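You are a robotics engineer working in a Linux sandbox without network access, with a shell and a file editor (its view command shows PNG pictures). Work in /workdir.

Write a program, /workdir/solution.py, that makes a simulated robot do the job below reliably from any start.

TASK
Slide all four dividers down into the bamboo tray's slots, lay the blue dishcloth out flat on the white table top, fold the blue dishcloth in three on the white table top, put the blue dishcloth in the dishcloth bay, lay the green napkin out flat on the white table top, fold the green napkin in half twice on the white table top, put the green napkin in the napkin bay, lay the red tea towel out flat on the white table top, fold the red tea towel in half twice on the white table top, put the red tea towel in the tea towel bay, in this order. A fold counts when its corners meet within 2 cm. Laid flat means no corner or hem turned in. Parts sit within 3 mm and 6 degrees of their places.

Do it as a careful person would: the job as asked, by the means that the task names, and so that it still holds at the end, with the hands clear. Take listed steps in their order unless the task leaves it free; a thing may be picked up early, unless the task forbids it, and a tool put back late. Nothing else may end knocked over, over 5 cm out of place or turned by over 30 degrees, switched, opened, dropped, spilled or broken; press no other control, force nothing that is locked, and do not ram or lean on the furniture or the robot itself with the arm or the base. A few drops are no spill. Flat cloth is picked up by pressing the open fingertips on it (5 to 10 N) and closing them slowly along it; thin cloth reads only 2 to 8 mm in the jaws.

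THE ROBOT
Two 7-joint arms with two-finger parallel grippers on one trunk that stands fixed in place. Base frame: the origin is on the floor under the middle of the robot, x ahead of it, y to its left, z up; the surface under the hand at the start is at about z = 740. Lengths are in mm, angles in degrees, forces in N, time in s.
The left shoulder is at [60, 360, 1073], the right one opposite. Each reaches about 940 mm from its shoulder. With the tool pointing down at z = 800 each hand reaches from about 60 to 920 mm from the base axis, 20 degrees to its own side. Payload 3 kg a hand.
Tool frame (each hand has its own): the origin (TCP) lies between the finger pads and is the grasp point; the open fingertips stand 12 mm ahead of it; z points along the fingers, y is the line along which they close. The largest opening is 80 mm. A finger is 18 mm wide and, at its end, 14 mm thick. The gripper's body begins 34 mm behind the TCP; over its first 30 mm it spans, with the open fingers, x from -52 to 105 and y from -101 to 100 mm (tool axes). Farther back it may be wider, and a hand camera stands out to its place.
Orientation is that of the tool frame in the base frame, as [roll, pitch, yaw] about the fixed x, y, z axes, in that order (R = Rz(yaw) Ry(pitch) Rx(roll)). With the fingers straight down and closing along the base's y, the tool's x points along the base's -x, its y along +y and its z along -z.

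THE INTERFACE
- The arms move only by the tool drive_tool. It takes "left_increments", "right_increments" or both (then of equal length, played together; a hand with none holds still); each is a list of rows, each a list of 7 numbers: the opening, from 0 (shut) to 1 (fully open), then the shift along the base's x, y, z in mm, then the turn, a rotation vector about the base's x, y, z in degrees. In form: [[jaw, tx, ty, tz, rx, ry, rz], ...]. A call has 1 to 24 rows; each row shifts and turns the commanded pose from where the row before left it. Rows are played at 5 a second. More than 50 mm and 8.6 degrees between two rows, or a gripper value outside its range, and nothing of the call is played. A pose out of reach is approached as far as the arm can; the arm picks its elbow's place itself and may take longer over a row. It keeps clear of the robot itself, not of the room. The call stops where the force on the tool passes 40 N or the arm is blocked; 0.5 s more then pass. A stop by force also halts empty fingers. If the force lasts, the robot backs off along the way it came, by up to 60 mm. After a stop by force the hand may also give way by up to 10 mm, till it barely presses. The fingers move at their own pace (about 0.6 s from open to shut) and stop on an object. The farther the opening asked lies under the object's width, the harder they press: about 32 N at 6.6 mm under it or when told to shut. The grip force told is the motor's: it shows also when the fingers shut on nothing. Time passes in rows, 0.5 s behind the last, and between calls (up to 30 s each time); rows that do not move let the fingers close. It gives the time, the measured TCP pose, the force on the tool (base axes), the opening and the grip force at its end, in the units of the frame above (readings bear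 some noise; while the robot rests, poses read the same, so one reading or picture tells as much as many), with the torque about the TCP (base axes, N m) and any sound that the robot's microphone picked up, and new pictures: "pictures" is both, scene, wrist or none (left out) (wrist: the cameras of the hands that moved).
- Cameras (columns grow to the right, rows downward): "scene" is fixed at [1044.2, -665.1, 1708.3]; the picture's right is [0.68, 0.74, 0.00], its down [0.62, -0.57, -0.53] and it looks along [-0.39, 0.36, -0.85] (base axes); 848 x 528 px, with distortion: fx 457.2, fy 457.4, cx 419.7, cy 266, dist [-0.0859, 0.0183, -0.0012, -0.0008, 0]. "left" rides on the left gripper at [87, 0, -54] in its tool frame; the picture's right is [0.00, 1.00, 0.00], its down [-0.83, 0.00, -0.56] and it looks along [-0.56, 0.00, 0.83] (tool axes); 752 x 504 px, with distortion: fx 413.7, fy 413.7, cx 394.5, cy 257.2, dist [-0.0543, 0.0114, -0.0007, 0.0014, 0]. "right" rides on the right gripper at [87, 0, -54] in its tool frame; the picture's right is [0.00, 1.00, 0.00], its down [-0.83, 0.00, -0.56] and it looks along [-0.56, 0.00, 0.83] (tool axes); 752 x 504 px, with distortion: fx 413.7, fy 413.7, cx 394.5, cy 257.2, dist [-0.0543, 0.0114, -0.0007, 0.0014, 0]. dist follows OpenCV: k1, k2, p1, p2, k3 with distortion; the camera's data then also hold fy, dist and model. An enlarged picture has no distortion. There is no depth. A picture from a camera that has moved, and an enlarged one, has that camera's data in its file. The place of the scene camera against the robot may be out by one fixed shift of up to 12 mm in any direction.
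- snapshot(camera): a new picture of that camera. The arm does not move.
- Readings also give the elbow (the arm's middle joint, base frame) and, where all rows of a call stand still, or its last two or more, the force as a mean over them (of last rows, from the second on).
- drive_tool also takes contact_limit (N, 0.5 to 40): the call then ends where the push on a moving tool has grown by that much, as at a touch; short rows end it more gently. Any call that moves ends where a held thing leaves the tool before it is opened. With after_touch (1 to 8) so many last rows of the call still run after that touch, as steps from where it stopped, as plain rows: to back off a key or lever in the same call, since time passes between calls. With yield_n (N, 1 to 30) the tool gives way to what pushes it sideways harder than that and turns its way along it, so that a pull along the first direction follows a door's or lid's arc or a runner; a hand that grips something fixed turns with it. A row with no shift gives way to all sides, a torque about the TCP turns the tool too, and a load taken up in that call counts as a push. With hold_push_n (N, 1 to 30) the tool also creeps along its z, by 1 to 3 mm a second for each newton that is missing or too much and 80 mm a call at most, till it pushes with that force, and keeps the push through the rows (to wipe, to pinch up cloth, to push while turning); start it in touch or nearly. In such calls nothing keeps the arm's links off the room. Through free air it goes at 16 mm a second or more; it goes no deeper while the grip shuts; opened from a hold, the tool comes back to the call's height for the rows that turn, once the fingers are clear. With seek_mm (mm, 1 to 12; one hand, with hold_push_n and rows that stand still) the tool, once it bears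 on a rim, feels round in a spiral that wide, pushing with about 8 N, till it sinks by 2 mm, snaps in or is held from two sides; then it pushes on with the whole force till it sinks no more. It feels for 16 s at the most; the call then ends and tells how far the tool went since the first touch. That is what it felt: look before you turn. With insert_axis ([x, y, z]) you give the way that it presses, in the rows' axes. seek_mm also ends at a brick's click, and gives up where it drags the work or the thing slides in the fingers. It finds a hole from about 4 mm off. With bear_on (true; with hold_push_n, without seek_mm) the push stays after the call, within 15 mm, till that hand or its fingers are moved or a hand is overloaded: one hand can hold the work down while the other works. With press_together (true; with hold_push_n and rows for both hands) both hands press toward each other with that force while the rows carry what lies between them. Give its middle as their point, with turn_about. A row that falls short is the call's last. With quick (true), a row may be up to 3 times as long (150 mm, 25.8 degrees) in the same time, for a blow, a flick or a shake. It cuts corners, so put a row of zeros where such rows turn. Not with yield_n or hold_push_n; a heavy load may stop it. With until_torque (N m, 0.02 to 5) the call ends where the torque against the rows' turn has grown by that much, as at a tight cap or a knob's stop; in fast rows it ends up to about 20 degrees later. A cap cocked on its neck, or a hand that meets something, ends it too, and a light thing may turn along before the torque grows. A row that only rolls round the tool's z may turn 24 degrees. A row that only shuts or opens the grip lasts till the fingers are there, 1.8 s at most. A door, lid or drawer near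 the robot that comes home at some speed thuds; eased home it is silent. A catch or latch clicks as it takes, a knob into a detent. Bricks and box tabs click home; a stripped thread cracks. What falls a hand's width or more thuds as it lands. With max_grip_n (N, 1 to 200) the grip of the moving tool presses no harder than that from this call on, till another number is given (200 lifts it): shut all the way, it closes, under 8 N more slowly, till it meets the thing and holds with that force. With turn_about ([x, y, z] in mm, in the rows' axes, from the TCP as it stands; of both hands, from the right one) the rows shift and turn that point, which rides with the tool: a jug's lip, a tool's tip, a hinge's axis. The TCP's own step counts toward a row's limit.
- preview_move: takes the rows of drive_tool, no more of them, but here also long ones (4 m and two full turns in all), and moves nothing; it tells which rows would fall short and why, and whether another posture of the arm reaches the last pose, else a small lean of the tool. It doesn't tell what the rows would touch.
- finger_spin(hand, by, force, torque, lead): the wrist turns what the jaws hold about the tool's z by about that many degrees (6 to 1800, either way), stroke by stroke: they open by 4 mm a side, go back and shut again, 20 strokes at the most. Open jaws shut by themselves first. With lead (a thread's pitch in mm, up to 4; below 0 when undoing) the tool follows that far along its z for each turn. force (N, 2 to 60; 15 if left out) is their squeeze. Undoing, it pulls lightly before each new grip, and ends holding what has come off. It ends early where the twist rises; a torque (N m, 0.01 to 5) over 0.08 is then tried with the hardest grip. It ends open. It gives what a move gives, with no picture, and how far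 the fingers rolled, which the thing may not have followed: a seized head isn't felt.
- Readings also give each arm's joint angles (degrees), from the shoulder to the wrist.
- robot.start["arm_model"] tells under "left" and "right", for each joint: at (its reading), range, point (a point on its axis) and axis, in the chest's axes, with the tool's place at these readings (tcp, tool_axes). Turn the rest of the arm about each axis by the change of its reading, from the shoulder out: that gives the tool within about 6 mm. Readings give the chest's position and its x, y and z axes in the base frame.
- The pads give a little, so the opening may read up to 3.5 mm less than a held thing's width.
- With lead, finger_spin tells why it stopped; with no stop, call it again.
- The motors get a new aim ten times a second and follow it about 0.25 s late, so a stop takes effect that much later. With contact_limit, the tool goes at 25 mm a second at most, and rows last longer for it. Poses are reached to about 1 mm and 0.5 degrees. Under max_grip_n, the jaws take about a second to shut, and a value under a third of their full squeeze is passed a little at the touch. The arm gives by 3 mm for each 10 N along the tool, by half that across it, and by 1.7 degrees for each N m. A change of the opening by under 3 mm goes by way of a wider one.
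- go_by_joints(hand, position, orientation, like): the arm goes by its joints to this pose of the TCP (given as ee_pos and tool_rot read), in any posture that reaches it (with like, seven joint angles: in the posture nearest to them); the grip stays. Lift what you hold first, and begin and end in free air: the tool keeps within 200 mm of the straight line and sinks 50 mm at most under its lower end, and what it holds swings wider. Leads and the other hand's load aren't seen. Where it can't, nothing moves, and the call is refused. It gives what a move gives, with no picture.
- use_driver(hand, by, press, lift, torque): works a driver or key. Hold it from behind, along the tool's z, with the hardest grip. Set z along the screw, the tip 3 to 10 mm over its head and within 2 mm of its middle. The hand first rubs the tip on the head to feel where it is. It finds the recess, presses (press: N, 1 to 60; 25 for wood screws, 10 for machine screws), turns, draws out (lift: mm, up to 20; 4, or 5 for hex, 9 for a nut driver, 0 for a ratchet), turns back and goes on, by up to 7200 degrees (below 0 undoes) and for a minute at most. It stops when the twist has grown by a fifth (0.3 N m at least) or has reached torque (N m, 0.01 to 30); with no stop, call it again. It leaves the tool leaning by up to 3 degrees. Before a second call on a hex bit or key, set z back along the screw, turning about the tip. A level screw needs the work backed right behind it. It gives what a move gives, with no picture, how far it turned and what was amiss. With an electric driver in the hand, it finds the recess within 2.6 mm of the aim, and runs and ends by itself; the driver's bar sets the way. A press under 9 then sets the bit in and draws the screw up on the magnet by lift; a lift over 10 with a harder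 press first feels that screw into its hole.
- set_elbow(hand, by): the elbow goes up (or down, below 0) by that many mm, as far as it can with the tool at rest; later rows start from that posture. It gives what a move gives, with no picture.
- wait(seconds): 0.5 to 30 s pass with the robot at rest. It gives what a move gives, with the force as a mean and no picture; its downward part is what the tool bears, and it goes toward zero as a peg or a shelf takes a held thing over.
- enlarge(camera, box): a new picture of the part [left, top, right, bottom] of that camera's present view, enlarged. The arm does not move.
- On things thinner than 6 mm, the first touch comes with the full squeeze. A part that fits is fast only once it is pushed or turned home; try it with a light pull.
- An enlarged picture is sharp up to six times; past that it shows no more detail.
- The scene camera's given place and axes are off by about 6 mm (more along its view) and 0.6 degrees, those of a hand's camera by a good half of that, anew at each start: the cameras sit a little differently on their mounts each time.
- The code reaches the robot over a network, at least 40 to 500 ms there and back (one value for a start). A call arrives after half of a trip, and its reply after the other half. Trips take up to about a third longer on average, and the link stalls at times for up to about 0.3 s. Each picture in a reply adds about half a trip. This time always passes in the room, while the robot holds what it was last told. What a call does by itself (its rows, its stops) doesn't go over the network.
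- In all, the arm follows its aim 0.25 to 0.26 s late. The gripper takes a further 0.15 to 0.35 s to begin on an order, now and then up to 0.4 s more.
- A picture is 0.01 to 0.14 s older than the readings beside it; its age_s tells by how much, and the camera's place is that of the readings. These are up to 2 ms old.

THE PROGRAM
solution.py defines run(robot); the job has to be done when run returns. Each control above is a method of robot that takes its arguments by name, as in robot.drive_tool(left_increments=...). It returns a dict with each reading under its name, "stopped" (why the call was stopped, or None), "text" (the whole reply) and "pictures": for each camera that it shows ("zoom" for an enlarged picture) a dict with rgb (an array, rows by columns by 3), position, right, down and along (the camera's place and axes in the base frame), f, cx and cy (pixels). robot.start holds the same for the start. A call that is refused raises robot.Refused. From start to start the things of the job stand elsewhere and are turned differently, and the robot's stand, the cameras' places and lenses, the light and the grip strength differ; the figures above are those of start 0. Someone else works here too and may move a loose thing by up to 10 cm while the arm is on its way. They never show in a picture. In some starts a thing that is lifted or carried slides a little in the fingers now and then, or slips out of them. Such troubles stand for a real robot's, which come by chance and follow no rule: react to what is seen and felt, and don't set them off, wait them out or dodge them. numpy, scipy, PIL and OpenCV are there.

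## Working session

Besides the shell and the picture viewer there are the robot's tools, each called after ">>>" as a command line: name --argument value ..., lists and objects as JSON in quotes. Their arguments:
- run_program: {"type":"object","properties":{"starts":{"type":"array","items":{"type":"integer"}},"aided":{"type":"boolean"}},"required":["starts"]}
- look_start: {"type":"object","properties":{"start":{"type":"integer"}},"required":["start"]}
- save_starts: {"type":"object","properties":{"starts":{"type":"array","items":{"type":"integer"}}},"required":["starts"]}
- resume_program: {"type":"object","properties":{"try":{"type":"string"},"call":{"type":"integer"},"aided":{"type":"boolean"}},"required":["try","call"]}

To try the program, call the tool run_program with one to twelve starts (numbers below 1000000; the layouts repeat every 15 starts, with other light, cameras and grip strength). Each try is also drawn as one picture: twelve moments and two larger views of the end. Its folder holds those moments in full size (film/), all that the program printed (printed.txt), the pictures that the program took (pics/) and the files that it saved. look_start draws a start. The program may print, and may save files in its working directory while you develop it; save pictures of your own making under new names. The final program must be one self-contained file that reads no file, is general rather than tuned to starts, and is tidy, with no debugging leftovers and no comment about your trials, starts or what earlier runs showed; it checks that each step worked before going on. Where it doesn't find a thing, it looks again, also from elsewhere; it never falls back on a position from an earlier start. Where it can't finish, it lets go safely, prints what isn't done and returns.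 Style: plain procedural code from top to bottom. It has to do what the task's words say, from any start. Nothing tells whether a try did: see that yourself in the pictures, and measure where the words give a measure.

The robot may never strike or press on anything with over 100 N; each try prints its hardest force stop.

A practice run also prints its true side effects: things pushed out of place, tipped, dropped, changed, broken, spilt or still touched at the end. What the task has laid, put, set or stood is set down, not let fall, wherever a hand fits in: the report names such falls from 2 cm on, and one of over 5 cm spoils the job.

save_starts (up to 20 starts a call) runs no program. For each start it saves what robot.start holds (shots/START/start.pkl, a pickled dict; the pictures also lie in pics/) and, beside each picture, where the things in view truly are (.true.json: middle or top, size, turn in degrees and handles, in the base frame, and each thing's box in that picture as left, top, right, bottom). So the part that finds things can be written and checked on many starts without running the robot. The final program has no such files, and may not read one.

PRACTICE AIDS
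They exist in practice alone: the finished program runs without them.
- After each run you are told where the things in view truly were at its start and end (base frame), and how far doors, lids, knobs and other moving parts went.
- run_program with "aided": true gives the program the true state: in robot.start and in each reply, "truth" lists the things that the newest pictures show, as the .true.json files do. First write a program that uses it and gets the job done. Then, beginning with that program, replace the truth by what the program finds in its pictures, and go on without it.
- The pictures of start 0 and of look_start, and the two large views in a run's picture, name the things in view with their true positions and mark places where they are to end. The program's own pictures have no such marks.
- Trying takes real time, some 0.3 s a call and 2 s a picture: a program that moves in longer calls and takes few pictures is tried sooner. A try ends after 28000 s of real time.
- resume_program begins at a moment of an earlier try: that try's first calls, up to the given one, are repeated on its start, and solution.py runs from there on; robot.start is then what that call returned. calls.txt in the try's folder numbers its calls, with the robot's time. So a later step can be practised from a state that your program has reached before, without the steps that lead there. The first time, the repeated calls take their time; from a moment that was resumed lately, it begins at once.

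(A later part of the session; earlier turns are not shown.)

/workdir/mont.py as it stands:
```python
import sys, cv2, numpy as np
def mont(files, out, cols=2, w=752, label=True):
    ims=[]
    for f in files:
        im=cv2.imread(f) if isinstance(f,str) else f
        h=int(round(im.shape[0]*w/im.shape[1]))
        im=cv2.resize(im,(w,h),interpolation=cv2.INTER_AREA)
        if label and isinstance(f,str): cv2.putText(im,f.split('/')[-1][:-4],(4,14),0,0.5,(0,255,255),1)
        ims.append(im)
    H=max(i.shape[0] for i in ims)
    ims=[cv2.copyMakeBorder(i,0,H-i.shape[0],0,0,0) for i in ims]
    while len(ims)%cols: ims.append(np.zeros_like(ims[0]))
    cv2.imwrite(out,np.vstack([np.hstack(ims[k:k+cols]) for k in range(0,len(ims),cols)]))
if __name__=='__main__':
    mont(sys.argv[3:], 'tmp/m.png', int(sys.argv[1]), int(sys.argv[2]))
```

```bash
cd /workdir && cat src/c_wood.py src/d_dividers.py
```

```text
# ---------------------------------------------------------------- finding the tray and the dividers

# A pose is (x, y, z, yaw, pitch, roll), with the thing's own x along its long side.
# A shape is a list of boxes (x0, x1, y0, y1, z0, z1) in the thing's own axes, each with the test for its colour.
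TRAY_LENGTH, TRAY_WIDTH, TRAY_FLOOR, TRAY_RIM = 504.0, 316.0, 5.0, 46.0
TRAY = [((-252, 252, -158, 158, 0, 5), is_bamboo), ((-252, 252, -158, -150, 0, 46), is_bamboo),
        ((-252, 252, 150, 158, 0, 46), is_bamboo)]
SLOTS = (-240.5, -113.5, 59.5, 240.0)
BAYS = {"blue dishcloth": -177.0, "green napkin": -27.0, "red tea towel": 150.0}
DIVIDER_LENGTH, DIVIDER_THICKNESS, DIVIDER_HEIGHT = 299.0, 12.0, 41.0
DIVIDER = [((-149.5, 149.5, -6, 6, -20.5, 20.5), is_walnut)]
ON_TABLE, ANYHOW = [0, 1, 3], [0, 1, 2, 3, 4, 5]


def axes_of(pose):
    return Rotation.from_euler("ZYX", pose[3:6], degrees=True).as_matrix()


def placed(pose, points):
    """Points given in a thing's own axes, in the base frame."""
    return np.asarray(points, float) @ axes_of(pose).T + pose[:3]


def own_axes(pose, points):
    return (np.asarray(points, float) - pose[:3]) @ axes_of(pose)


def distance_to(shape, pose, points):
    """How far each point is from a thing."""
    own = own_axes(pose, points)
    return np.min([np.linalg.norm(own - np.clip(own, box[::2], box[1::2]), axis=-1) for box, _ in shape], 0)


def slot_offset(n):
    return SLOTS[n] * state["way round"]


def tray_shape():
    """The tray with the dividers that sit in it."""
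    return TRAY + [((slot_offset(n) - 6, slot_offset(n) + 6, -149.5, 149.5, 5, 46), is_walnut) for n in state["filled"]]


def outline_points(shape, k, eye):
    """Points on the edges of box k that are outlines from the eye: (places, edge directions, the box's middle there)."""
    limits = np.reshape(shape[k][0], (3, 2)).astype(float)
    found = []
    for a in range(3):
        b, c = (a + 1) % 3, (a + 2) % 3
        length = limits[a, 1] - limits[a, 0]
        for i, j in ((0, 0), (0, 1), (1, 0), (1, 1)):
            facing = [(eye[m] - limits[m, n]) * (2 * n - 1) > 0 for m, n in ((b, i), (c, j))]
            if facing[0] != facing[1] and length > 10:
                for t in np.linspace(limits[a, 0] + 3.5, limits[a, 1] - 3.5, int(max(5, length / 10))):
                    p, middle = np.zeros(3), limits.mean(1)
                    p[[a, b, c]], middle[a] = (t, limits[b, i], limits[c, j]), t
                    found.append((p, np.eye(3)[a], middle))
    found = np.array(found)
    for box, _ in shape[:k] + shape[k + 1:]:
        with np.errstate(divide="ignore", invalid="ignore"):
            hits = (np.reshape(box, (3, 2)).T[:, None] + [[[-1.5]], [[1.5]]] - eye) / (found[:, 0] - eye)
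        found = found[~(hits.min(0).max(1) < np.minimum(hits.max(0).min(1), 1.0))]
    return found[:, 0], found[:, 1], found[:, 2]


def measure_outline(view, shape, k, pose, reach):
    """Where the colour of box k ends near its expected outline: model points, their pixels, and the outward normals."""
    points, directions, middles = outline_points(shape, k, own_axes(pose, view["position"]))
    if not len(points):
        return np.zeros((0, 3)), np.zeros((0, 2)), np.zeros((0, 2))
    pixel = project(view, placed(pose, points))
    along = project(view, placed(pose, points + directions)) - pixel
    along /= np.maximum(np.linalg.norm(along, axis=1, keepdims=True), 1e-9)
    normal = along[:, ::-1] * [1, -1]
    normal *= np.sign(((pixel - project(view, placed(pose, middles))) * normal).sum(1, keepdims=True))
    offsets = np.arange(-reach - 4, reach + 4.1, 0.5)
    lines = pixel[:, None] + offsets[None, :, None] * normal[:, None]
    colour = np.mean([sample(view["colour"], lines + m * along[:, None], 1) for m in (-2, -1, 0, 1, 2)], 0)
    usable, logs = sample(view["valid"], lines) > 0.99, np.log(colour)
    inside = shape[k][1](logs)
    edge = usable[:, :-16] & usable[:, 16:] & (inside[:, :-16] | inside[:, 3:-13]) & ~inside[:, 16:]
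    step = np.linalg.norm(np.sqrt(colour[:, 6:-10]) - np.sqrt(colour[:, 10:-6]), axis=-1)
    strength = step * edge * (1 - 0.5 * (offsets[8:-8] / reach) ** 2)
    kept, best = np.flatnonzero(strength.max(1) > 0.04), strength.argmax(1)
    window = colour[kept[:, None], best[kept, None] + np.arange(3, 14)]
    change = window[:, :1] - window[:, -1:]
    share = np.clip(((window - window[:, -1:]) * change).sum(2) / np.maximum((change ** 2).sum(2), 1e-9), 0, 1)
    shifts = offsets[best[kept] + 3] + 0.5 * (share.sum(1) - 0.5)
    return points[kept], pixel[kept] + shifts[:, None] * normal[kept], normal[kept]


def fit_outline(views, shape, pose, reaches, free=ON_TABLE, calibrate=False):
    """Refine a pose on the pictures' edges. Gives the pose, the edge points that agree, and the camera's mount."""
    start, free = np.r_[pose, np.zeros(6)], list(free) + list(range(6, 12)) * calibrate
    spread = np.array([20, 20, 10, 5, 5, 8, 2, 2, 2, 0.3, 0.3, 0.3])[free]
    best = start

    def changed(steps):
        values = start.copy()
        values[free] += steps * spread
        return values

    def mounted(values):
        return [remounted(v, values[6:]) for v in views] if calibrate else views

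    def misses(steps):
        values = changed(steps)
        parts = [((project(v, placed(values, points)) - pixels) * normals).sum(1)
                 for v, (points, pixels, normals) in zip(mounted(values), edges)]
        return np.concatenate(parts + [steps])

    steps = np.zeros(len(free))
    for reach in reaches:
        edges = [[np.concatenate(part) for part in
                  zip(*[measure_outline(v, shape, k, best, reach) for k in range(len(shape))])] for v in mounted(best)]
        if free:
            steps = optimize.least_squares(misses, steps, loss="cauchy", f_scale=reach / 3, ftol=1e-3, xtol=1e-3).x
            best = changed(steps)
    points = np.concatenate([e[0] for e in edges])
    return best[:6], points[np.abs(misses(steps)[:len(points)]) < 1.2], best[6:]


def best_rectangle(score, box, step, length, width, rim, bearings):
    """The pose at which a rectangle covers the most of the score while its rim covers the least."""
    half = int((math.hypot(length, width) / 2 + rim) / step) + 1
    xs, ys = np.meshgrid(*[np.arange(-half, half + 1) * step] * 2, indexing="ij")
    best = (-np.inf, None)
    for angle in bearings:
        u = heading(angle)
        beyond = np.maximum(np.abs(xs * u[0] + ys * u[1]) - length / 2, np.abs(ys * u[0] - xs * u[1]) - width / 2)
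        inside = np.clip(0.5 - beyond / step, 0, 1)
        ring = np.clip(0.5 - (beyond - rim) / step, 0, 1) - inside
        kernel = inside / inside.sum() - 0.5 * ring / ring.sum()
        response = cv2.filter2D(np.float32(score), -1, np.float32(kernel), borderType=cv2.BORDER_CONSTANT)
        i, j = np.unravel_index(response.argmax(), response.shape)
        if response[i, j] > best[0]:
            best = (response[i, j], np.array([box[0] + i * step, box[2] + j * step, TABLE, angle, 0, 0]))
    return best


def table_edge(views):
    """The x of the table's near edge, or None."""
    box = (330, 700, -700, 700)
    white = table_map(views, box, TABLE, 2, is_table)
    dark, pale = white < 0.3, white > 0.7
    rise = (dark[:-6] & dark[2:-4] & pale[4:-2] & pale[6:]).sum(1)
    return box[0] + 2 * (np.convolve(rise, np.ones(2), "same").argmax() + 3.0) if rise.max() > 40 else None


def search_tray(views):
    """The tray's rough pose from its colour, or None."""
    box = (150, 1150, -950, 50)
    score = np.nan_to_num(2 * table_map(views, box, TABLE + 20, 8, lambda logs: is_bamboo(logs) | is_walnut(logs)) - 1)
    score[:int((state["edge"] + 10 - box[0]) / 8)] = 0
    value, pose = best_rectangle(score, box, 8, TRAY_LENGTH, TRAY_WIDTH + 10, 30, np.arange(-39, 40, 3.0))
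    return pose if value > 0.45 else None


def tray_is_pinned(points):
    """Whether the edge points found fix the tray both lengthwise and across."""
    across = (np.abs(points[:, 1]) > 157).sum()
    return (np.abs(points[:, 1]) < 149).sum() >= 20 and across >= 25


def inside_tray(points, margin=0.0):
    own = own_axes(state["tray"], points)
    return (np.abs(own[..., 0]) < TRAY_LENGTH / 2 + margin) & (np.abs(own[..., 1]) < TRAY_WIDTH / 2 + margin)


def bars(cells, width, step):
    """The middles and bearings of bars of a divider's length and of this width that the points fill."""
    if len(cells) < 100:
        return []
    origin = cells.mean(0)
    cells = cells - origin
    half = int(np.linalg.norm(cells, axis=1).max()) + width
    counts = np.array([np.bincount(np.int32(cells @ heading(a + 90) + half + 0.5), minlength=2 * half + 2)
                       for a in np.arange(180) + 0.37], float)
    kernel = np.r_[[-0.06 * width] * 5, 0, 0, np.ones(width - 1), 0, 0, [-0.06 * width] * 5]
    response = ndimage.convolve1d(counts, kernel, axis=1) * step * step / (width * DIVIDER_LENGTH)
    peaks = np.argwhere((response == ndimage.maximum_filter(response, (9, 15))) & (response > 0.25))
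    found = []
    for angle, offset in sorted(peaks, key=lambda k: -response[tuple(k)])[:7]:
        u, v = heading(angle + 0.37), heading(angle + 90.37)
        along = cells[np.abs(cells @ v - (offset - half)) < width / 2] @ u
        filled = np.convolve(np.bincount(np.int32(along - along.min())), np.ones(int(DIVIDER_LENGTH)))
        middle = along.min() + np.flatnonzero(filled >= 0.99 * filled.max()).mean() + 1 - DIVIDER_LENGTH / 2
        found.append((origin + middle * u + (offset - half) * v, angle + 0.37))
    return found


def spine(pose):
    return placed(pose, [(x, 0, 0) for x in range(-140, 141, 10)])


def best_dividers(views, guesses, reaches, free, least, known):
    """Those guesses that the pictures bear out once they are refined, the best first."""
    rated = []
    for guess in guesses:
        pose, points, _ = fit_outline(views, DIVIDER, guess, reaches, free)
        shown = np.concatenate([seen(v, spine(pose)) for v in views])
        walnut = np.concatenate([is_walnut(sample(v["logs"], project(v, spine(pose)))) for v in views])
        lowest = pose[2] - np.abs(axes_of(pose)[2]) @ DIVIDER[0][0][1::2]
        borne = TABLE - 6 < lowest < TABLE + TRAY_RIM + 8 and (pose[0] > state["edge"] or inside_tray(pose[:3]))
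        if borne and shown.sum() >= 15 and walnut[shown].mean() > 0.8 and len(points) > least * shown.sum():
            rated.append((len(points), pose))
    found = []
    for _, pose in sorted(rated, key=lambda r: -r[0]):
        others = [(DIVIDER, other) for other in known + found] + [(tray_shape(), state["tray"])]
        if all((distance_to(shape, where, spine(pose)) < 2).mean() < 0.2 for shape, where in others):
            found.append(pose)
    return found


def standing_dividers(views, box, least=0.8):
    """The dividers that stand on the table within the box (x0, x1, y0, y1); least is how plainly they must show."""
    box = (max(box[0], state["edge"] - 2), *box[1:])
    grid = plane_grid(box, TABLE + DIVIDER_HEIGHT / 2, 2.0)
    layers = np.array([table_map(views, box, TABLE + z, 2.0, is_walnut) for z in (12, 37)])
    solid = ~(layers < 0.9).any(0) & np.isfinite(layers).any(0) & ~inside_tray(grid, 5)
    guesses = [np.r_[middle, angle, 0, 0] for middle, angle in bars(grid[solid], 12, 2.0)]
    return best_dividers(views, guesses, (5, 2), ON_TABLE, least, [])


def stray_dividers(views, box, standing):
    """The dividers that lie or lean anywhere within the box, on the table or the tray, the plainest first."""
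    guesses = []
    for z in (8, 24, 40, 56):
        grid = plane_grid(box, TABLE + z, 3.0)
        solid = (table_map(views, box, TABLE + z, 3.0, is_walnut) > 0.9) & ((grid[..., 0] > state["edge"]) | inside_tray(grid))
        cells = grid[solid]
        for shape, pose in [(DIVIDER, other) for other in standing] + [(tray_shape()[3:], state["tray"])]:
            if shape and len(cells):
                cells = cells[distance_to(shape, pose, cells + (25 - z) * UP) > 6]
        for width, roll in ((12, 0), (36, 90)):
            guesses += [np.r_[middle, angle, 0, roll] for middle, angle in bars(cells, width, 3.0)[:2]]
    return best_dividers(views, guesses, (14, 7, 3, 2), ANYHOW, 0.7, standing)


# ---------------------------------------------------------------- putting the dividers in

GRIP_HEIGHT = 36.0
CARRY_HEIGHT = TABLE + TRAY_RIM + GRIP_HEIGHT + 22


def survey():
    """Find the table's edge and the tray, and learn how the right camera sits on its mount."""
    views, pose = [], None
    for target, tilt in (((700, -480), 24), ((620, -300), 0), ((620, -650), 0)):
        if pose is None:
            views.append(look("right", target, 500, 0, park("left"), tilts=(tilt,)))
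            state["edge"] = table_edge(views)
            pose = None if state["edge"] is None else search_tray(views)
    for _ in range(3):
        if pose is None:
            return False
        views = [look("right", pose[:2] + [20, 0], 420, 170),
                 look("right", pose[:2] + [0, 20], 420, 90),
                 look("right", pose[:2] + [-100, 20], 300, 50, tilts=(34,)),
                 look("right", pose[:2] + [-110, 0], 380, 0, tilts=(20,))]
        pose = search_tray(views[1:2])
        if pose is not None:
            pose = fit_outline(views[1:2], TRAY, pose, (16, 6))[0]
            pose, points, mount = fit_outline(views, TRAY, pose, (14, 8, 4, 2), calibrate=True)
            views = [remounted(v, mount) for v in views]
            if all(len(fit_outline([v], TRAY, pose, (2,), free=[])[1]) > 30 for v in views):
                break
    else:
        return False
    state["mount"]["right"] = mount
    state["edge"] = table_edge(views) or state["edge"]
    state["tray"] = pose
    labels = [placed(pose, [[(side * x + dx, y, TRAY_FLOOR) for y in range(-44, 45, 2)]
                            for x in BAYS.values() for dx in (-5, 0, 5)]) for side in (1, -1)]
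    lettering = [np.abs(np.diff(sample(views[1]["logs"], project(views[1], p))[..., 0], 2)).mean() for p in labels]
    state["way round"] = 1 if lettering[0] > lettering[1] else -1
    print("calibrated", pose, len(points), mount, lettering, state["edge"])
    return True


def locate_tray():
    """Measure the tray's pose anew; gives the picture, or None where the tray isn't found."""
    for height, yaw in ((420, 90), (480, 150), (500, 30)):
        view = look("right", state["tray"][:2] + [0, 20], height, yaw)
        pose, points, _ = fit_outline([view], tray_shape(), state["tray"], (10, 4, 2))
        if not tray_is_pinned(points):
            pose = search_tray([view])
            if pose is None:
                continue
            pose, points, _ = fit_outline([view], tray_shape(), pose, (24, 10, 4, 2))
        if tray_is_pinned(points):
            state["tray"] = pose
            print("tray", pose[[0, 1, 3]], len(points))
            return view
    return None


def slot_place(n, tray=None):
    return placed(state["tray"] if tray is None else tray, [slot_offset(n), 0, 0])


def holds(hand, width):
    return abs(opening(hand) - width) < 4


def let_go_of_wood(hand="right", gap=28):
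    go(way(hand, jaw=gap), way(hand, at(aim(hand)[0], max(aim(hand)[0][2], CARRY_HEIGHT) + 10), speed=200))


def slide_tray(goal):
    """Slide the tray over the table to a pose, by the seated divider that is best in reach."""
    def ease(n):
        ends = [slot_place(n, pose) + (TRAY_RIM + 30) * UP for pose in (state["tray"], goal)]
        return min(0, *[reach_margin("right", p, DOWN) for p in ends]) - abs(slot_offset(n)) / 50

    n = max(state["filled"], key=ease)
    grip, R = slot_place(n) + (TRAY_FLOOR + GRIP_HEIGHT - 4) * UP, tool(state["tray"][3] + 90)
    go(way("right", at(grip, CARRY_HEIGHT), R, 36, speed=450))
    if not go(way("right", grip + 25 * UP), way("right", grip, speed=60))["stopped"]:
        go(way("right", jaw=0))
        if holds("right", DIVIDER_THICKNESS):
            go(way("right", at(slot_place(n, goal), grip[2]), tool(goal[3] + 90), speed=110))
            state["tray"] = goal.copy()
    let_go_of_wood()


def finger_room(p, R, gap, others):
    """How far the open fingers stay from the tray and from the other dividers."""
    points = [(x, side * (gap / 2 + y), z) for x in (-9, 9) for side in (-1, 1)
              for y, z in ((0, 12), (7, 12), (14, 12), (7, 4), (14, 4), (14, -4), (19, -11), (24, -18), (12, -18), (30, -28))]
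    things = [(tray_shape(), state["tray"])] + [(DIVIDER, other) for other in others]
    return min(distance_to(shape, pose, p + np.array(points) @ R.T).min() for shape, pose in things)


def free_spot(views, others):
    """The pose in which a divider could stand clear of everything, where both hands reach it."""
    box = (state["edge"] + 15, 800, state["tray"][1] + 100, state["tray"][1] + 700)
    grid = plane_grid(box, TABLE + 20, 5.0)
    free = (table_map(views, box, TABLE, 5.0, lambda logs: is_table(logs) | is_walnut(logs)) > 0.4) & ~inside_tray(grid, 5)
    for other in others:
        free &= distance_to(DIVIDER, other, grid) > 3
    room = 5 * ndimage.distance_transform_edt(np.pad(ndimage.binary_closing(free, iterations=1), 1))[1:-1, 1:-1]
    far = np.maximum(np.linalg.norm(grid[..., :2] + [0, 55] - SHOULDER["left"][:2], axis=-1) - 740, 0)
    best = (-np.inf, None)
    for yaw in range(60, 121, 3):
        line = np.zeros((61, 61), bool)
        line[tuple(np.int32(np.outer(heading(yaw)[:2], np.arange(-30, 31)) + 30.5))] = True
        score = np.minimum(ndimage.minimum_filter(room, footprint=line, mode="constant"), 55) - far / 3 - abs(yaw - 90) / 8
        if score.max() > best[0]:
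            best = (score.max(), np.r_[grid.reshape(-1, 3)[score.argmax()], yaw, 0, 0])
    return best[1]


def stand_divider_down(hand, spot, R):
    """Stand the held divider on the table with the fingers over this spot, pressed level, and let go."""
    height = max(aim(hand)[0][2], CARRY_HEIGHT + 20)
    go(way(hand, at(aim(hand)[0], height), speed=120), way(hand, at(spot, height), R, speed=200))
    if holds(hand, DIVIDER_THICKNESS):
        go(way(hand, at(spot, TABLE + 75), speed=120))
        go(way(hand, at(spot, TABLE + 14), speed=25), contact_limit=8)
    let_go_of_wood(hand, 24)


def fetch_divider(pose):
    """Draw a divider that stands beyond upright reach nearer, with the hand leaning out to it."""
    yaw = pose[3] % 180
    choices = [(lean, along) for lean in range(0, 23, 2) for along in sorted(range(-120, 121, 20), key=abs)]
    choices.sort(key=lambda c: c[0] + abs(c[1]) / 12)
    margins = [reach_margin("right", placed(pose, [along, 0, 13]), tool(yaw, lean, yaw - 90)) for lean, along in choices]
    lean, along = choices[int(np.argmax(np.minimum(margins, 1)))]
    grip, R = placed(pose, [along, 0, 13]), tool(yaw, lean, yaw - 90)
    print("fetch", pose[[0, 1, 3]], lean, along)
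    go(way("right", grip - 80 * R[:, 2] - 15 * heading(yaw - 90), R, 44, speed=450))
    if not go(way("right", grip - 25 * R[:, 2]), way("right", grip, speed=100))["stopped"]:
        go(way("right", jaw=0))
        if holds("right", DIVIDER_THICKNESS):
            nearer = grip + [min(720 - pose[0], -60), 10, 1]
            go(way("right", grip + [-25, 0, 2], speed=80), way("right", nearer, tool(yaw), speed=120))
            go(way("right", nearer - 10 * UP, speed=25), contact_limit=4)
    let_go_of_wood(gap=36)


def pick_divider(pose):
    """Measure a standing divider from right above, and lift it by its middle. Gives its pose, or None."""
    view = look("right", pose, 390, pose[3] % 180)
    near = standing_dividers([view], (pose[0] - 150, pose[0] + 150, pose[1] - 250, pose[1] + 250))
    near.sort(key=lambda p: distance_to(DIVIDER, p, pose[:3]))
    if not near or np.linalg.norm(near[0][:2] - pose[:2]) > 40:
        return None
    pose, points, _ = fit_outline([view], DIVIDER, near[0], (3, 2))
    print("pick", pose[[0, 1, 3]], len(points), (points[:, 1] > 5).sum(), (points[:, 1] < -5).sum(), (points[:, 0] > 149).sum(), (points[:, 0] < -149).sum())
    if min((points[:, 1] > 5).sum(), (points[:, 1] < -5).sum()) < 5 or (np.abs(points[:, 0]) > 149).sum() < 3:
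        return None
    grip, R = at(pose, TABLE + GRIP_HEIGHT), tool(pose[3] % 180)
    gap = next((gap for gap in (34, 28, 23) if finger_room(grip, R, gap, near[1:]) > 5), 19)
    go(way("right", grip + 100 * UP, R, 60, speed=450), pictures="wrist")
    again, points, _ = fit_outline([view_of("right")], DIVIDER, pose, (10, 4))
    if len(points) < 12 or np.linalg.norm(again[:2] - pose[:2]) > 7:
        print("   again", again - pose, len(points))
        return None
    go(way("right", grip + 22 * UP, jaw=gap), way("right", rows=1))
    if not go(way("right", grip + 12 * UP), way("right", grip, speed=60))["stopped"]:
        go(way("right", jaw=0))
        if holds("right", DIVIDER_THICKNESS):
            state["off middle"] = (position("right") - pose[:3]) @ heading(pose[3] % 180)
            go(way("right", at(grip, CARRY_HEIGHT), speed=150))
            return pose
    let_go_of_wood(gap=gap)
    return None


def insert_divider(n):
    """Slide the held divider into slot n.

    It is rolled so that one lower edge dips between the ribs, shifted along itself till both ends are
    inside the walls, shifted across till it meets the ribs, and then stood upright and pushed down."""
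    yaw = state["tray"][3]
    across, along = heading(yaw), heading(yaw + 90)
    upright = tool(yaw + 90)
    low_edge = upright.T @ (-6 * across - GRIP_HEIGHT * UP)
    middle = slot_place(n) + state["off middle"] * along

    def rolled(edge, roll, **pace):
        R = turn(across, -1.0) @ tool(yaw + 90, roll, yaw)
        return way("right", edge - R @ low_edge, R, **pace)

    edge = middle - 3 * across - 3 * along + (TRAY_RIM + 5) * UP
    if holds("right", DIVIDER_THICKNESS):
        go(way("right", at(middle, CARRY_HEIGHT), upright, speed=220), rolled(edge + 6 * UP, 15), rolled(edge, 15))
    if not holds("right", DIVIDER_THICKNESS):
        return False
    z0 = position("right")[2]
    go(rolled(edge, 15, rows=7), rolled(edge + 7 * along, 15, rows=6), rolled(edge + 2.5 * along, 15, rows=4),
       rolled(edge + 2.5 * along - 11 * across, 15, rows=7), hold_push_n=3)
    z1 = position("right")[2]
    edge = aim("right")[0] + aim("right")[1] @ low_edge
    go(*[rolled(edge, roll) for roll in (12, 9, 6, 3, 0)], hold_push_n=3)
    z2 = position("right")[2]
    seat = TABLE + TRAY_FLOOR + GRIP_HEIGHT
    if holds("right", DIVIDER_THICKNESS):
        go(way("right", at(aim("right")[0] + 0.5 * across, seat - 6), upright, speed=25), contact_limit=8)
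    print("insert", n, np.round([z1 - z0, z2 - z0, position("right")[2] - seat], 1), (position("right") - middle)[:2], opening("right"))
    if not holds("right", DIVIDER_THICKNESS) or position("right")[2] > seat + 3:
        return False
    go(way("right", at(middle, seat), speed=25))
    let_go_of_wood()
    return True


def turn_divider_over(spot):
    """Pass a divider that the right hand holds flat to the left one, which stands it on its edge."""
    giving, taking = tool(180, 45, 90), tool(0, 45, -90)
    p = np.array([700.0, state["tray"][1] + TRAY_WIDTH + 70, 880.0])
    grip = p + [-110, 0, 0] + 6 * giving[:, 2] - 10 * taking[:, 2]
    go(way("right", at(p, 900), tool(135), speed=200), both(way("right", p, giving), way("left", grip - 130 * taking[:, 2], taking, 64)))
    if holds("right", DIVIDER_HEIGHT):
        go(way("left", grip, speed=100))
        go(way("left", jaw=0))
    print("handover", opening("left"), opening("right"), state["reply"]["left_force"])
    go(way("right", jaw=75), way("right", p - 80 * giving[:, 2], speed=150), way("right", p + [-60, -230, 130], tool(110), speed=400))
    if holds("left", DIVIDER_THICKNESS):
        go(way("left", R=tool(0)))
        stand_divider_down("left", spot[:3] + (110 - state["off middle"]) * heading(spot[3]), tool(spot[3] - 180))
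    go(way("left", at(aim("left")[0], 950), jaw=80, speed=400), park("left"))


def rescue_divider(views, standing):
    """Find a divider that lies or leans somewhere, and stand it on the table. Gives whether one was moved."""
    y = state["tray"][1]
    views = views + [look("right", (x, y + 40), 430, 90) for x in (500, 640, 800)]
    strays = stray_dividers(views, (250, 1100, y - 260, y + 700), standing)
    print("strays", np.round(strays, 1).tolist())
    if not strays:
        return False
    pose, yaw = strays[0], strays[0][3] % 180
    close = [look("right", pose[:3] + side * heading(yaw + 90), 380, yaw) for side in (120, 0)]
    guesses = [pose, pose + [0, 0, 0, 0, 0, 90]] + stray_dividers(close, (pose[0] - 180, pose[0] + 180, pose[1] - 220, pose[1] + 220), standing)[:1]
    strays = best_dividers(close + views, guesses, (8, 4, 2), ANYHOW, 0.5, standing)
    print("closer", np.round(strays, 1).tolist())
    if not strays:
        return False
    pose, yaw = strays[0], strays[0][3] % 180
    axis = axes_of(pose)[:, 0] * -np.sign(axes_of(pose)[:, 0] @ heading(yaw))
    sine, cosine = np.abs(heading(pose[5])[1::-1])
    width, height = 12 * cosine + 41 * sine, 41 * cosine + 12 * sine
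    flat, R, choices = width > height, tool(yaw), []
    for along in range(-15, 91, 15) if flat else range(-75, 76, 15):
        p = pose[:3] + along * axis + (height / 2 - 6) * UP
        p[2] = max(p[2], TABLE + FINGERTIP + 1.5 + TRAY_FLOOR * inside_tray(p, 35))
        for play in (22, 15, 9):
            room = min(finger_room(p, R, width + play, standing), play / 2, reach_margin("right", p, R) + 15)
            choices.append((room - abs(along - 55 * flat) / 30, room, along, width + play, p))
    _, room, along, gap, grip = max(choices, key=lambda c: c[0])
    print("rescue", flat, room, along, gap, grip)
    if room < 1:
        return False
    spot = free_spot(views, standing)
    print("spot", spot)
    go(way("right", grip + 70 * UP, R, gap, speed=450), way("right", grip + 30 * UP))
    go(way("right", grip, speed=25), contact_limit=10)
    go(way("right", jaw=0))
    state["off middle"] = along
    print("gripped", opening("right"), position("right") - grip)
    if opening("right") > 8:
        go(way("right", at(grip, max(grip[2] + 40, CARRY_HEIGHT) + 45), speed=100))
    if holds("right", DIVIDER_HEIGHT):
        turn_divider_over(spot)
    elif opening("right") > 8:
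        stand_divider_down("right", spot[:3] - along * heading(spot[3]), tool(spot[3]))
    else:
        let_go_of_wood()
    return True


def put_in_dividers():
    """Fill the four slots, nearest first; the tray is drawn nearer for a slot beyond reach, and put back."""
    filled, waiting, doubt, home = state["filled"], [], False, state["tray"].copy()
    for _ in range(30):
        if len(filled) == 4:
            break
        if not waiting:
            y = state["tray"][1] + TRAY_WIDTH / 2 + 210
            views = [look("right", (x, y), 430, 90, tilts=(12, 24, 34)) for x in (540, 760)]
            waiting = standing_dividers(views, (0, 1100, y - 320, y + 420), 1.6 if doubt else 0.8)
            print("loose", np.round(waiting, 1)[:, [0, 1, 3]].tolist() if waiting else [])
            doubt = False
            if len(waiting) + len(filled) < 4 and locate_tray() is not None and rescue_divider(views, waiting):
                waiting = []
            if not waiting:
                continue
        waiting.sort(key=lambda p: reach_margin("right", p[:3], DOWN))
        pose = waiting.pop()
        if reach_margin("right", at(pose, TABLE + GRIP_HEIGHT + 100), DOWN) < 8:
            fetch_divider(pose)
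            waiting = []
            continue
        n = min((k for k in range(4) if k not in filled), key=lambda k: slot_place(k)[0])
        short = next(d for d in range(0, 600, 5) if reach_margin("right", at(slot_place(n), CARRY_HEIGHT) - [d, 0, 0], DOWN) > -3)
        if short and filled and locate_tray() is not None:
            slide_tray(state["tray"] - [short + 10, 0, 0, 0, 0, 0])
        if locate_tray() is None:
            break
        pose = pick_divider(pose)
        if pose is not None and insert_divider(n):
            filled.append(n)
            continue
        waiting, doubt = [], True
        if holds("right", DIVIDER_THICKNESS):
            stand_divider_down("right", pose, tool(pose[3] % 180))
        else:
            go(way("right", at(aim("right")[0], CARRY_HEIGHT + 60)))
    for _ in range(3):
        if locate_tray() is None or not filled or np.abs(state["tray"] - home).max() < 8 and abs(state["tray"][3] - home[3]) < 3:
            break
        slide_tray(home)
    return len(filled) == 4


def calibrate_left_camera():
    """Learn how the left camera sits on its mount, from the tray, whose pose is known."""
    x, y = state["tray"][:2]
    go(way("right", [330, -620, 1100], tool(60), speed=450))
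    views = []
    for eye, yaw, tilt in (((x - 130, y + 380, 1060), -90, 34), ((x - 270, y + 300, 1100), -45, 34),
                           ((x - 110, y + 400, 1150), -110, 25)):
        go(way("left", *camera_pose(eye, yaw, tilt), 80, speed=450), pictures="wrist")
        views.append(view_of("left"))
    _, points, state["mount"]["left"] = fit_outline(views, tray_shape(), state["tray"], (14, 8, 4, 2), [], True)
    print("left", len(points), state["mount"]["left"])
```

```bash
cd /workdir && for d in runs/011_start5[7-9] runs/011_start6[0-2]; do echo == $d; cat $d/notes.txt | cut -c1-220 | tail -22; done; cat shots/0/pics/*scene*.true.json | head -c 3000
```

```text
== runs/011_start57
[34] blue dishcloth gap 28 plain 1 drop 2 94.1
[35] round 0 96.4 area 29320 [187.88 215.66 185.74 116.54] [23.58 17.92]
[39] pinch [756.7   6.1] [756.6   7.2   0. ] 4.3
[42] round 1 118.6 area 29724 [184.03 216.56 188.85 119.12] [24.08 18.52]
[42] turns [0, 0] [np.float64(22.0), np.float64(23.0)]
[46] pinch [760.5   5.4 755.9   6.3] [761.7   9.4   6.4 755.8   7.    2.6] 4.7
[48] stretched 159.2975654110553 300.70000000000005 [(6.1, -2.8), (2.5, 2.6)] stopped in row 17 (left hand): the force on the tool changed
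[49] laid [5.3, 2.4] None
[51] round 2 148.8 area 28906 [163.4  340.18 163.4  340.18] [ 80.84 120.96]
[51] turns [0, 0] [np.float64(30.0), np.float64(22.0)]
[55] pinch [757.9   7.8 758.4   7.7] [758.2   7.9   3.6 760.3  10.    7.3] 8.5
[57] stretched 174.2539260378974 197.3 [(3.1, -1.3), (4.7, 1.4)] stopped in row 4 (right hand): the force on the tool changed
[58] laid [3.1, 4.8] None
[60] round 3 180.4 area 61641 [246.99 249.79 249.72 247.18] [2.07 2.96]
[64] pinch [755.7   6.7 755.9   7.3] [756.9   1.8   6.  757.    2.2   9.7] 3.3
[65] folded [0.0, 2.9] None
[67] fold1 200.8 area 50001 [258.6  253.45 155.33 254.05] [15.35 21.98] [ 473.74 -113.32  729.61 -150.78  743.83  102.27  588.89  113.13]
[71] pinch [755.7   7.4 755.9   6.8] [756.    6.2   0.1 756.    8.3   4.9] 13.7
[73] fold2 231.8 area 53088 [250.95 251.14 180.28 252.46] [ 9.35 12.87] [ 483.69 -118.3   732.55 -150.6   746.49  100.14  567.29  119.91]
[77] pinch [756.    7.2] [756.    7.2   4.3] 5.3
[78] carried 4.1
[82] moved 255.3 area 17700 [219.96  33.39 147.39 216.98] [33.07 51.21] [ 656.74 -159.86  667.99   59.81  646.6    85.46  520.56    9.07]
== runs/011_start58
[30] green napkin gap 28 plain 1 drop 2 87.8
[31] round 0 92.2 area 20342 [ 88.94 192.93 210.94 112.46] [30.5  22.69]
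[35] pinch [753.6   6.7] [753.6   8.2   1.6] 4.3
[36] hung 1.6 None
[39] round 1 116.5 area 27982 [109.69 268.11 147.32 251.93] [16.45 31.98]
[39] turns [0, -35] [np.float64(22.0), np.float64(22.0)]
[43] pinch [753.7   6.3 754.7   5.9] [753.9  -0.1   6.1 756.4   1.3   6.8] 3.1
[45] stretched 217.35030919699665 257.5 [(1.3, -2.1), (1.7, 2.5)] stopped in row 6 (right hand): the force on the tool changed
[46] laid [1.3, 1.7] None
[48] round 2 144.0 area 43240 [211.56 253.25 136.27 256.42] [10.25 15.87]
[48] turns [0, 0] [np.float64(20.0), np.float64(22.0)]
[52] pinch [753.5   8.7 753.5   7.2] [754.    8.3   1.3 753.6   6.9   0. ] 5.1
[54] round 3 159.7 area 41933 [208.24 251.27 129.1  259.88] [ 7.74 11.19]
[54] turns [0, 0] [np.float64(23.0), np.float64(22.0)]
[58] pinch [753.6   5.3 753.5   6.8] [753.5   5.5   1.2 753.6   6.5   0. ] 5.0
[60] round 4 180.0 area 42145 [207.91 250.63 130.7  259.1 ] [7.2  9.83]
[60] turns [0, 0] [np.float64(21.0), np.float64(19.0)]
[64] pinch [754.    7.8 764.2   7.7] [753.7   6.1   0.  764.1   7.3   2.1] 6.6
[66] round 5 203.4 area 42896 [214.28 248.39 136.99 257.44] [15.38 12.46]
[66] turns [0, 0] [np.float64(22.0), np.float64(22.0)]
[70] pinch [753.6   8.2 753.7   7.6] [754.    1.   13.2 753.9   1.   13.8] 2.3
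[74] round 6 224.4 area 43219 [220.4  248.52 129.39 263.66] [15.98 13.01]
== runs/011_start59
[35] pinch [757.3   6. ] [756.5   6.8   2. ] 9.2
[36] hung 2.0 None
[39] round 1 128.0 area 30229 [101.57 186.47 183.46 326.49] [24.16 42.36]
[39] turns [0, 0] [np.float64(24.0), np.float64(22.0)]
[43] pinch [754.8   7.6 754.6   8.7] [755.4   2.5   3.  755.8   2.8   4.3] 8.0
[45] stretched 179.98543185883582 218.5 [(1.8, -1.8), (2.8, 1.3)] stopped in row 6 (left hand): the force on the tool changed 
[46] laid [1.8, 2.5] None
[48] round 2 159.0 area 66403 [267.72 259.56 250.8  255.53] [14.01 14.3 ]
[48] turns [0, 0] [np.float64(21.0), np.float64(22.0)]
[52] pinch [754.    5.4 754.    5.4] [753.9   5.2   0.  754.1   7.4   8.5] 9.7
[54] round 3 182.2 area 66335 [278.71 251.68 249.93 257.92] [12.6  16.44]
[54] turns [0, 0] [np.float64(14.0), np.float64(21.0)]
[58] pinch [753.9   7.6 755.    8.2] [754.1   7.1   0.  754.9   9.1   0. ] 9.2
[60] round 4 202.7 area 67734 [284.8  255.48 249.52 257.07] [15.06 20.44]
[60] turns [-35, 0] [np.float64(21.0), np.float64(24.0)]
[64] pinch [755.7   6.  753.9   8.6] [755.7   7.5   2.  754.    7.3   2.4] 9.5
[66] stretched 301.0063561431364 366.4 [(1.9, -2.7), (2.4, 2.2)] stopped in row 9 (left hand): the force on the tool changed 
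[67] laid [1.8, 2.4] None
[69] round 5 234.3 area 59629 [262.35 376.04 262.35 376.04] [130.87 183.75]
[69] turns [0, -35] [np.float64(22.0), np.float64(38.0)]
[73] pinch [754.1   7.2 754.7   8. ] [754.    5.5   1.8 755.    8.1   0. ] 18.8
[75] round 6 265.4 area 60288 [266.21 372.85 266.21 372.85] [132.55 184.96]
== runs/011_start60
[5] calibrated [ 751.39 -555.27  740.     -0.14    0.      0.  ] 428 [ 1.44 -3.32  4.42 -0.09 -0.01  0.01] [np.float32(0.26789021), np.float32(0.006516933)] 460.0
[26] left 170 [-2.44 -3.64  3.88 -0.01  0.27 -0.07]
[28] blue dishcloth gap 20 plain 0 drop 2 77.2
[29] round 0 79.3 area 28026 [231.15 215.67 151.08 106.68] [21.89 26.78]
[33] pinch [755.8   7. ] [756.1   8.1   0. ] 2.7
[36] round 1 98.0 area 28613 [177.72 205.65 193.09 117.68] [22.39 20.41]
[36] turns [0, 0] [np.float64(18.0), np.float64(18.0)]
[40] pinch [760.1   6.1 755.8   6.9] [759.7   7.4   0.  756.    6.8   0. ] 6.6
[43] round 2 122.9 area 29188 [133.55 200.37 225.97 160.35] [24.45 39.86]
[43] turns [0, 0] [np.float64(16.0), np.float64(17.0)]
[47] pinch [760.    6.1 755.7   6.5] [759.8   6.2   0.  755.8   7.2   0.2] 2.3
[50] round 3 143.3 area 29473 [132.9  201.36 226.69 160.68] [25.49 39.14]
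[54] pinch [757.9   5.6] [758.1   2.1   5.9] 1.3
[55] hung 3.4 None
[58] round 4 167.1 area 31735 [100.21 243.98 154.32 268.22] [14.03  9.59]
[58] turns [0, 0] [np.float64(18.0), np.float64(17.0)]
[62] pinch [757.5   6.  757.7   5.8] [757.3   7.4   0.  758.    6.3   0. ] 2.2
[64] round 5 181.4 area 31874 [106.21 246.05 150.46 264.48] [12.89  9.62]
[64] turns [0, 0] [np.float64(18.0), np.float64(20.0)]
[68] pinch [758.1   6.9 756.5   8.2] [758.2   6.1   0.2 756.7   6.2   0. ] 6.7
[70] round 6 200.7 area 32148 [109.77 242.22 150.21 266.78] [13.03  9.77]
== runs/011_start61
[5] calibrated [ 752.05 -555.26  740.      0.33    0.      0.  ] 441 [ 0.03 -2.3  -0.06 -0.21  0.36 -0.47] [np.float32(0.30754578), np.float32(0.007840001)] 460.0
[19] left 137 [-5.75  2.4   5.2   0.13  0.53 -0.25]
[21] green napkin gap 20 plain 0 drop 2 74.0
[22] round 0 78.7 area 17208 [175.15 129.35  75.3  164.51] [31.37 21.9 ]
[26] pinch [753.5   6.7] [753.4   7.    1.6] 2.8
[27] hung 1.6 None
[30] round 1 108.6 area 33904 [162.86 398.59 204.49 149.46] [30.23 81.27]
[34] pinch [753.4   7.1] [753.5   6.9   1.5] 2.6
[35] hung 1.5 None
[38] round 2 136.7 area 29653 [163.52 116.73 181.68 355.46] [24.71 36.88]
[38] turns [0, -35] [np.float64(18.0), np.float64(18.0)]
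[42] pinch [753.9   4.8 753.7   8.4] [754.    6.6   0.  753.8   8.5   2.8] 2.9
[44] round 3 157.6 area 30151 [150.09 134.67 176.42 344.32] [25.83 28.56]
[44] turns [0, 0] [np.float64(16.0), np.float64(23.0)]
[48] pinch [753.8   6.9 754.2   6.6] [753.9   6.1   0.  754.1   5.7   0. ] 7.3
[50] round 4 180.6 area 30193 [148.64 131.95 180.95 343.45] [25.97 31.71]
[54] pinch [753.5   6.9] [753.5   6.    1.4] 2.8
[55] hung 1.4 None
[58] round 5 208.1 area 37290 [216.06 378.99 182.57 128.87] [19.23 44.25]
[62] pinch [753.7   7.6] [753.7   5.8   0.2] 2.8
[64] round 6 222.5 area 38364 [220.87 389.27 192.05 123.66] [18.94 46.27]
== runs/011_start62
[5] calibrated [ 753.4 -554.   740.     0.1    0.     0. ] 430 [-0.45  1.75  6.97  0.   -0.02 -0.51] [np.float32(0.28258395), np.float32(0.0064753024)] 462.0
[19] left 158 [-1.35 -0.8  -0.01  0.17 -0.37 -0.07]
[25] red tea towel gap 20 plain 0 drop 2 86.5
[26] round 0 89.9 area 21245 [176.94 196.28 176.94 196.28] [72.25 98.88]
[30] pinch [755.8   8. ] [755.9   5.1   0. ] 2.6
[32] round 1 103.6 area 22049 [175.85 209.94 175.85 209.94] [ 78.29 102.6 ]
[36] pinch [754.6   7.5] [754.6   6.9   0. ] 7.0
[38] round 2 120.0 area 21767 [175.96 207.29 175.96 207.29] [ 78.58 102.88]
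[42] pinch [755.1   7.1] [755.4   5.6   0. ] 1.7
[44] round 3 132.6 area 21787 [175.35 207.98 175.35 207.98] [ 78.57 101.9 ]
[48] pinch [758.5   5.5] [758.5   6.8   0.1] 2.2
[50] round 4 145.8 area 21639 [124.51 258.04 175.84  94.3 ] [28.07 26.03]
[54] pinch [755.6   6.4] [755.7   7.3   0. ] 1.4
[56] round 5 160.2 area 21662 [176.58 215.18 176.58 215.18] [ 87.03 116.26]
[60] pinch [755.1   7.7] [755.2   6.1   0. ] 2.0
[62] round 6 175.1 area 21617 [176.25 215.31 176.25 215.31] [ 87.57 117.38]
{"time_s": 0.0, "things": [{"name": "tray divider", "centre": [514.0, -163.0, 760.0], "size": [299.0, 12.0, 41.0], "yaw": -85.0, "tilt": 0, "foot_top_z": [740.0, 781.0], "box": [376, 188, 457, 264]}, {"name": "tray divider", "centre": [582.0, -229.0, 760.0], "size": [299.0, 12.0, 41.0], "yaw": -83.0, "tilt": 0, "foot_top_z": [740.0, 781.0], "box": [374, 214, 456, 298]}, {"name": "tray divider", "centre": [654.0, -225.0, 760.0], "size": [299.0, 12.0, 41.0], "yaw": -91.0, "tilt": 0, "foot_top_z": [740.0, 781.0], "box": [390, 234, 483, 312]}, {"name": "tray divider", "centre": [829.0, -235.0, 760.0], "size": [299.0, 12.0, 41.0], "yaw": 128.0, "tilt": 0, "foot_top_z": [740.0, 781.0], "box": [476, 264, 496, 387]}, {"name": "blue dishcloth", "centre": [560.0, 104.0, 755.0], "corners": [[468.0, 154.0, 746.0], [438.0, 94.0, 754.0], [620.0, -4.0, 743.0], [635.0, 171.0, 744.0]], "top_z": 790.0, "box": [465, 160, 535, 221]}, {"name": "white table top", "top": [820.0, -200.0, 740.0], "size": [1380.0, 700.0], "yaw": -90.0}, {"name": "dishcloth bay", "top": [575.0, -555.0, 745.0], "size": [296.0, 115.0], "yaw": -90.0}, {"name": "green napkin", "centre": [815.0, 99.0, 756.0], "corners": [[817.0, 207.0, 741.0], [777.0, 195.0, 745.0], [791.0, 15.0, 749.0], [865.0, 24.0, 744.0]], "top_z": 788.0, "box":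 [539, 215, 593, 273]}, {"name": "napkin bay", "top": [725.0, -555.0, 745.0], "size": [296.0, 161.0], "yaw": -90.0}, {"name": "red tea towel", "centre": [696.0, 326.0, 766.0], "corners": [[695.0, 447.0, 741.0], [637.0, 371.0, 741.0], [693.0, 222.0, 753.0], [754.0, 259.0, 743.0]], "top_z": 810.0, "box": [560, 147, 610, 201]}, {"name": "tea towel bay", "top": [902.0, -555.0, 745.0], "size": [296.0, 168.0], "yaw": -90.0}]}
```

```bash
cd /workdir && ls runs/011_start57/pics | grep -v json | tr '\n' ' '; ls runs/011_start57; sed -n '60,82p' runs/011_start57/calls.log | cut -c1-260
```

```text
000_left.png 000_right.png 000_scene.png 001_left.png 001_right.png 002_right.png 004_right.png 005_right.png 006_right.png 008_right.png 021_right.png 025_right.png 031_left.png 032_left.png 034_left.png 057_left.png 057_right.png 066_left.png 066_right.png 068_left.png 068_right.png 081_left.png 081_right.png 093_left.png 093_right.png 099_left.png 099_right.png 099_scene.png 101_left.png 101_right.png 109_left.png 109_right.png 115_right.png 115_scene.png 116_zoom.png 119_left.png 119_right.png calls.log
calls.txt
film
film.png
notes.txt
pics
printed.txt
r1.png
r2.png
r3.png
r4.png
r5.png
r6.png
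r7.png
solution.py
60 real 456 sim 180.4 drive_tool rows 8 {'pictures': 'wrist', 'quick': True} | l [421.2, 468.5, 1049.0] [-180.0, 0.2, 179.6] f [-0.3, -0.1, 0.3] w 32.2 | r [526.5, -20.6, 1125.0] [179.8, -34.3, -0.1] f [-1.3, 0.9, 0.7] w 79.6 || stops so far: 2, the hardest at
61 real 462 sim 184.8 drive_tool rows 8 {'quick': True} | l [527.3, 107.6, 845.3] [-180.0, 0.0, 85.1] f [-0.5, 0.1, 0.5] w 28.0 | r [510.5, -115.7, 845.4] [179.9, 0.1, -95.4] f [1.4, -0.5, -0.3] w 27.7 || stops so far: 2, the hardest at 40 N
62 real 465 sim 186.2 drive_tool rows 4 {} | l [527.1, 107.8, 761.6] [-180.0, 0.0, 85.1] f [-1.0, 0.2, 0.8] w 28.0 | r [512.0, -116.6, 760.8] [179.9, 0.1, -95.4] f [0.2, -0.6, 0.8] w 27.7 || stops so far: 2, the hardest at 40 N
63 real 469 sim 187.9 drive_tool rows 5 {'hold_push_n': 7} | l [527.6, 108.0, 755.9] [179.9, 0.0, 85.1] f [-1.09, 0.4, 4.43] w 28.2 | r [512.2, -116.6, 755.7] [-180.0, 0.1, -95.4] f [-0.66, -1.14, 4.64] w 27.6 || stops so far: 2, the hardest at 40 N
64 real 477 sim 191.2 drive_tool rows 11 {} | l [529.2, 107.4, 757.0] [180.0, -0.1, 85.4] f [0.4, 0.1, 2.2] w 9.7 | r [512.9, -116.0, 756.9] [-179.9, 0.3, -95.4] f [-0.2, -0.5, 1.8] w 6.0 || stops so far: 2, the hardest at 40 N / stopped in row 6 (right hand):
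65 real 491 sim 194.3 drive_tool rows 12 {'pictures': 'both'} | l [619.2, 99.8, 761.9] [180.0, 0.0, 85.3] f [-1.7, -1.1, 5.8] w 2.9 | r [599.7, -125.4, 760.3] [-180.0, 0.3, -95.4] f [0.6, 0.6, -0.1] w 0.0 || stops so far: 2, the hardest at 40 N
66 real 500 sim 197.4 drive_tool rows 4 {} | l [618.3, 101.3, 829.9] [-180.0, 0.0, 85.4] f [0.0, -0.2, 0.2] w 31.7 | r [599.3, -126.8, 830.9] [179.9, 0.1, -95.4] f [-0.3, -1.2, -1.8] w 32.0 || stops so far: 2, the hardest at 40 N
67 real 506 sim 200.8 drive_tool rows 8 {'pictures': 'wrist', 'quick': True} | l [421.2, 471.1, 1048.4] [-180.0, 0.0, 179.9] f [-0.6, -0.7, 0.1] w 31.7 | r [520.8, -13.3, 1046.0] [179.9, -34.6, 0.2] f [0.7, 0.0, 0.8] w 80.1 || stops so far: 2, the hardest at 4
68 real 512 sim 205.4 drive_tool rows 8 {'quick': True} | l [717.2, 93.8, 845.7] [179.9, 0.2, 86.2] f [0.8, 0.9, -1.1] w 27.5 | r [712.9, -139.7, 845.7] [179.9, 0.1, -98.1] f [0.5, 0.4, 0.1] w 27.6 || stops so far: 2, the hardest at 40 N
69 real 516 sim 206.8 drive_tool rows 4 {} | l [717.0, 94.8, 760.1] [180.0, 0.1, 86.2] f [0.2, -0.2, 0.1] w 27.5 | r [713.3, -137.8, 760.9] [179.9, 0.1, -98.1] f [0.2, -0.6, 0.3] w 27.6 || stops so far: 2, the hardest at 40 N
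70 real 520 sim 208.4 drive_tool rows 5 {'hold_push_n': 7} | l [717.6, 93.9, 755.9] [179.9, 0.3, 86.2] f [-0.86, -0.11, 4.15] w 27.5 | r [713.3, -137.5, 755.7] [179.9, 0.2, -98.1] f [-0.23, -0.28, 4.55] w 27.6 || stops so far: 2, the hardest at 40 N
71 real 551 sim 222.1 drive_tool rows 11 {} | l [717.6, 92.7, 756.0] [179.6, -0.1, 86.2] f [-1.61, 0.95, 8.5] w 4.9 | r [713.5, -136.6, 756.0] [180.0, 0.1, -98.4] f [-1.56, -0.63, 5.82] w 0.1 || stops so far: 2, the hardest at 40 N
72 real 568 sim 229.4 drive_tool rows 4 {} | l [717.0, 92.1, 820.5] [180.0, -0.2, 86.2] f [0.3, -1.0, -0.4] w 32.4 | r [711.6, -136.9, 821.9] [180.0, 0.1, -98.5] f [0.3, -0.3, 0.0] w 32.1 || stops so far: 2, the hardest at 40 N
73 real 573 sim 231.8 drive_tool rows 8 {'pictures': 'wrist', 'quick': True} | l [418.6, 471.0, 1048.9] [-179.6, 0.0, 179.9] f [-0.2, -0.1, -0.6] w 32.4 | r [533.2, -18.9, 1047.0] [179.7, -34.5, 0.5] f [0.2, 0.5, 1.1] w 80.0 || stops so far: 2, the hardest at 
74 real 577 sim 235.0 drive_tool rows 9 {'quick': True} | l [420.1, 470.4, 1051.0] [-179.7, 0.0, 179.9] f [-0.2, 0.4, 0.0] w 32.4 | r [631.8, -19.0, 845.3] [179.9, -0.2, -101.6] f [-0.8, -0.1, 0.6] w 39.7 || stops so far: 2, the hardest at 40 N
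75 real 580 sim 236.4 drive_tool rows 4 {} | r [631.9, -18.7, 760.7] [179.9, -0.2, -101.5] f [0.2, 0.0, -0.2] w 39.7 || stops so far: 2, the hardest at 40 N
76 real 585 sim 238.0 drive_tool rows 5 {'hold_push_n': 7} | r [632.7, -18.5, 756.0] [-179.7, 0.1, -101.5] f [-1.01, -0.41, 5.09] w 39.7 || stops so far: 2, the hardest at 40 N
77 real 597 sim 243.3 drive_tool rows 14 {} | r [633.4, -17.6, 756.0] [-179.5, -0.1, -101.4] f [-0.01, -1.5, 6.74] w 4.3 || stops so far: 2, the hardest at 40 N
78 real 610 sim 246.9 drive_tool rows 15 {'pictures': 'both'} | r [630.3, -18.3, 1017.6] [-179.8, -0.1, -101.4] f [-0.41, -0.32, -0.13] w 4.1 || stops so far: 2, the hardest at 40 N
79 real 613 sim None enlarge rows 0 {'camera': 'scene', 'box': [375, 108, 555, 248]}
80 real 622 sim 250.0 drive_tool rows 11 {} | r [632.2, -16.1, 767.0] [-179.7, 0.0, -101.3] f [-0.3, -0.1, 5.6] w 4.1 || stops so far: 2, the hardest at 40 N
81 real 631 sim 252.9 drive_tool rows 4 {} | r [631.0, -17.1, 832.8] [179.7, 0.2, -101.3] f [-0.4, -0.5, -1.1] w 44.3 || stops so far: 2, the hardest at 40 N
82 real 636 sim 255.3 drive_tool rows 9 {'pictures': 'wrist', 'quick': True} | l [420.9, 470.1, 1050.4] [179.9, -0.3, 179.8] f [0.0, -0.4, -0.4] w 32.4 | r [531.3, -18.4, 1046.1] [179.8, -34.4, 0.2] f [0.7, 0.5, -0.6] w 80.3 || stops so far: 2, the hardest at 
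```

```bash
cd /workdir && python3 mont.py 2 752 runs/011_start57/pics/099_left.png runs/011_start57/pics/099_right.png runs/011_start57/pics/116_zoom.png runs/011_start57/pics/115_right.png; grep -n "stopped in row" runs/011_start57/calls.txt | head; sed -n '64p' runs/011_start57/calls.txt | cut -c1-600; grep -h "stopped in row" runs/011_*/calls.log | sed 's/.*stopped in row//' | cut -c1-100 | sed 's/[0-9]\+//' | sort | uniq -c
```

```text
64 167.0 s drive_tool
      1   (left hand): the arm was blocked (arm near the other arm); the commanded pose is now the measured
      1   (left hand): the force on the tool changed by as much as was asked; the commanded pose now lies 
      3   (left hand): the force on the tool changed by as much as was asked; the commanded pose now lies o
      4   (left hand): the held thing left the tool; the commanded pose is now the measured one
      2   (right hand): the force on the tool changed by as much as was asked; the commanded pose now lies 
     11   (right hand): the force on the tool passed its limit at 40 N (the readings are from after the sto
      1   (right hand): the force on the tool passed its limit at 61 N (the readings are from after the sto
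      8   (right hand): the held thing left the tool; the commanded pose is now the measured one
```

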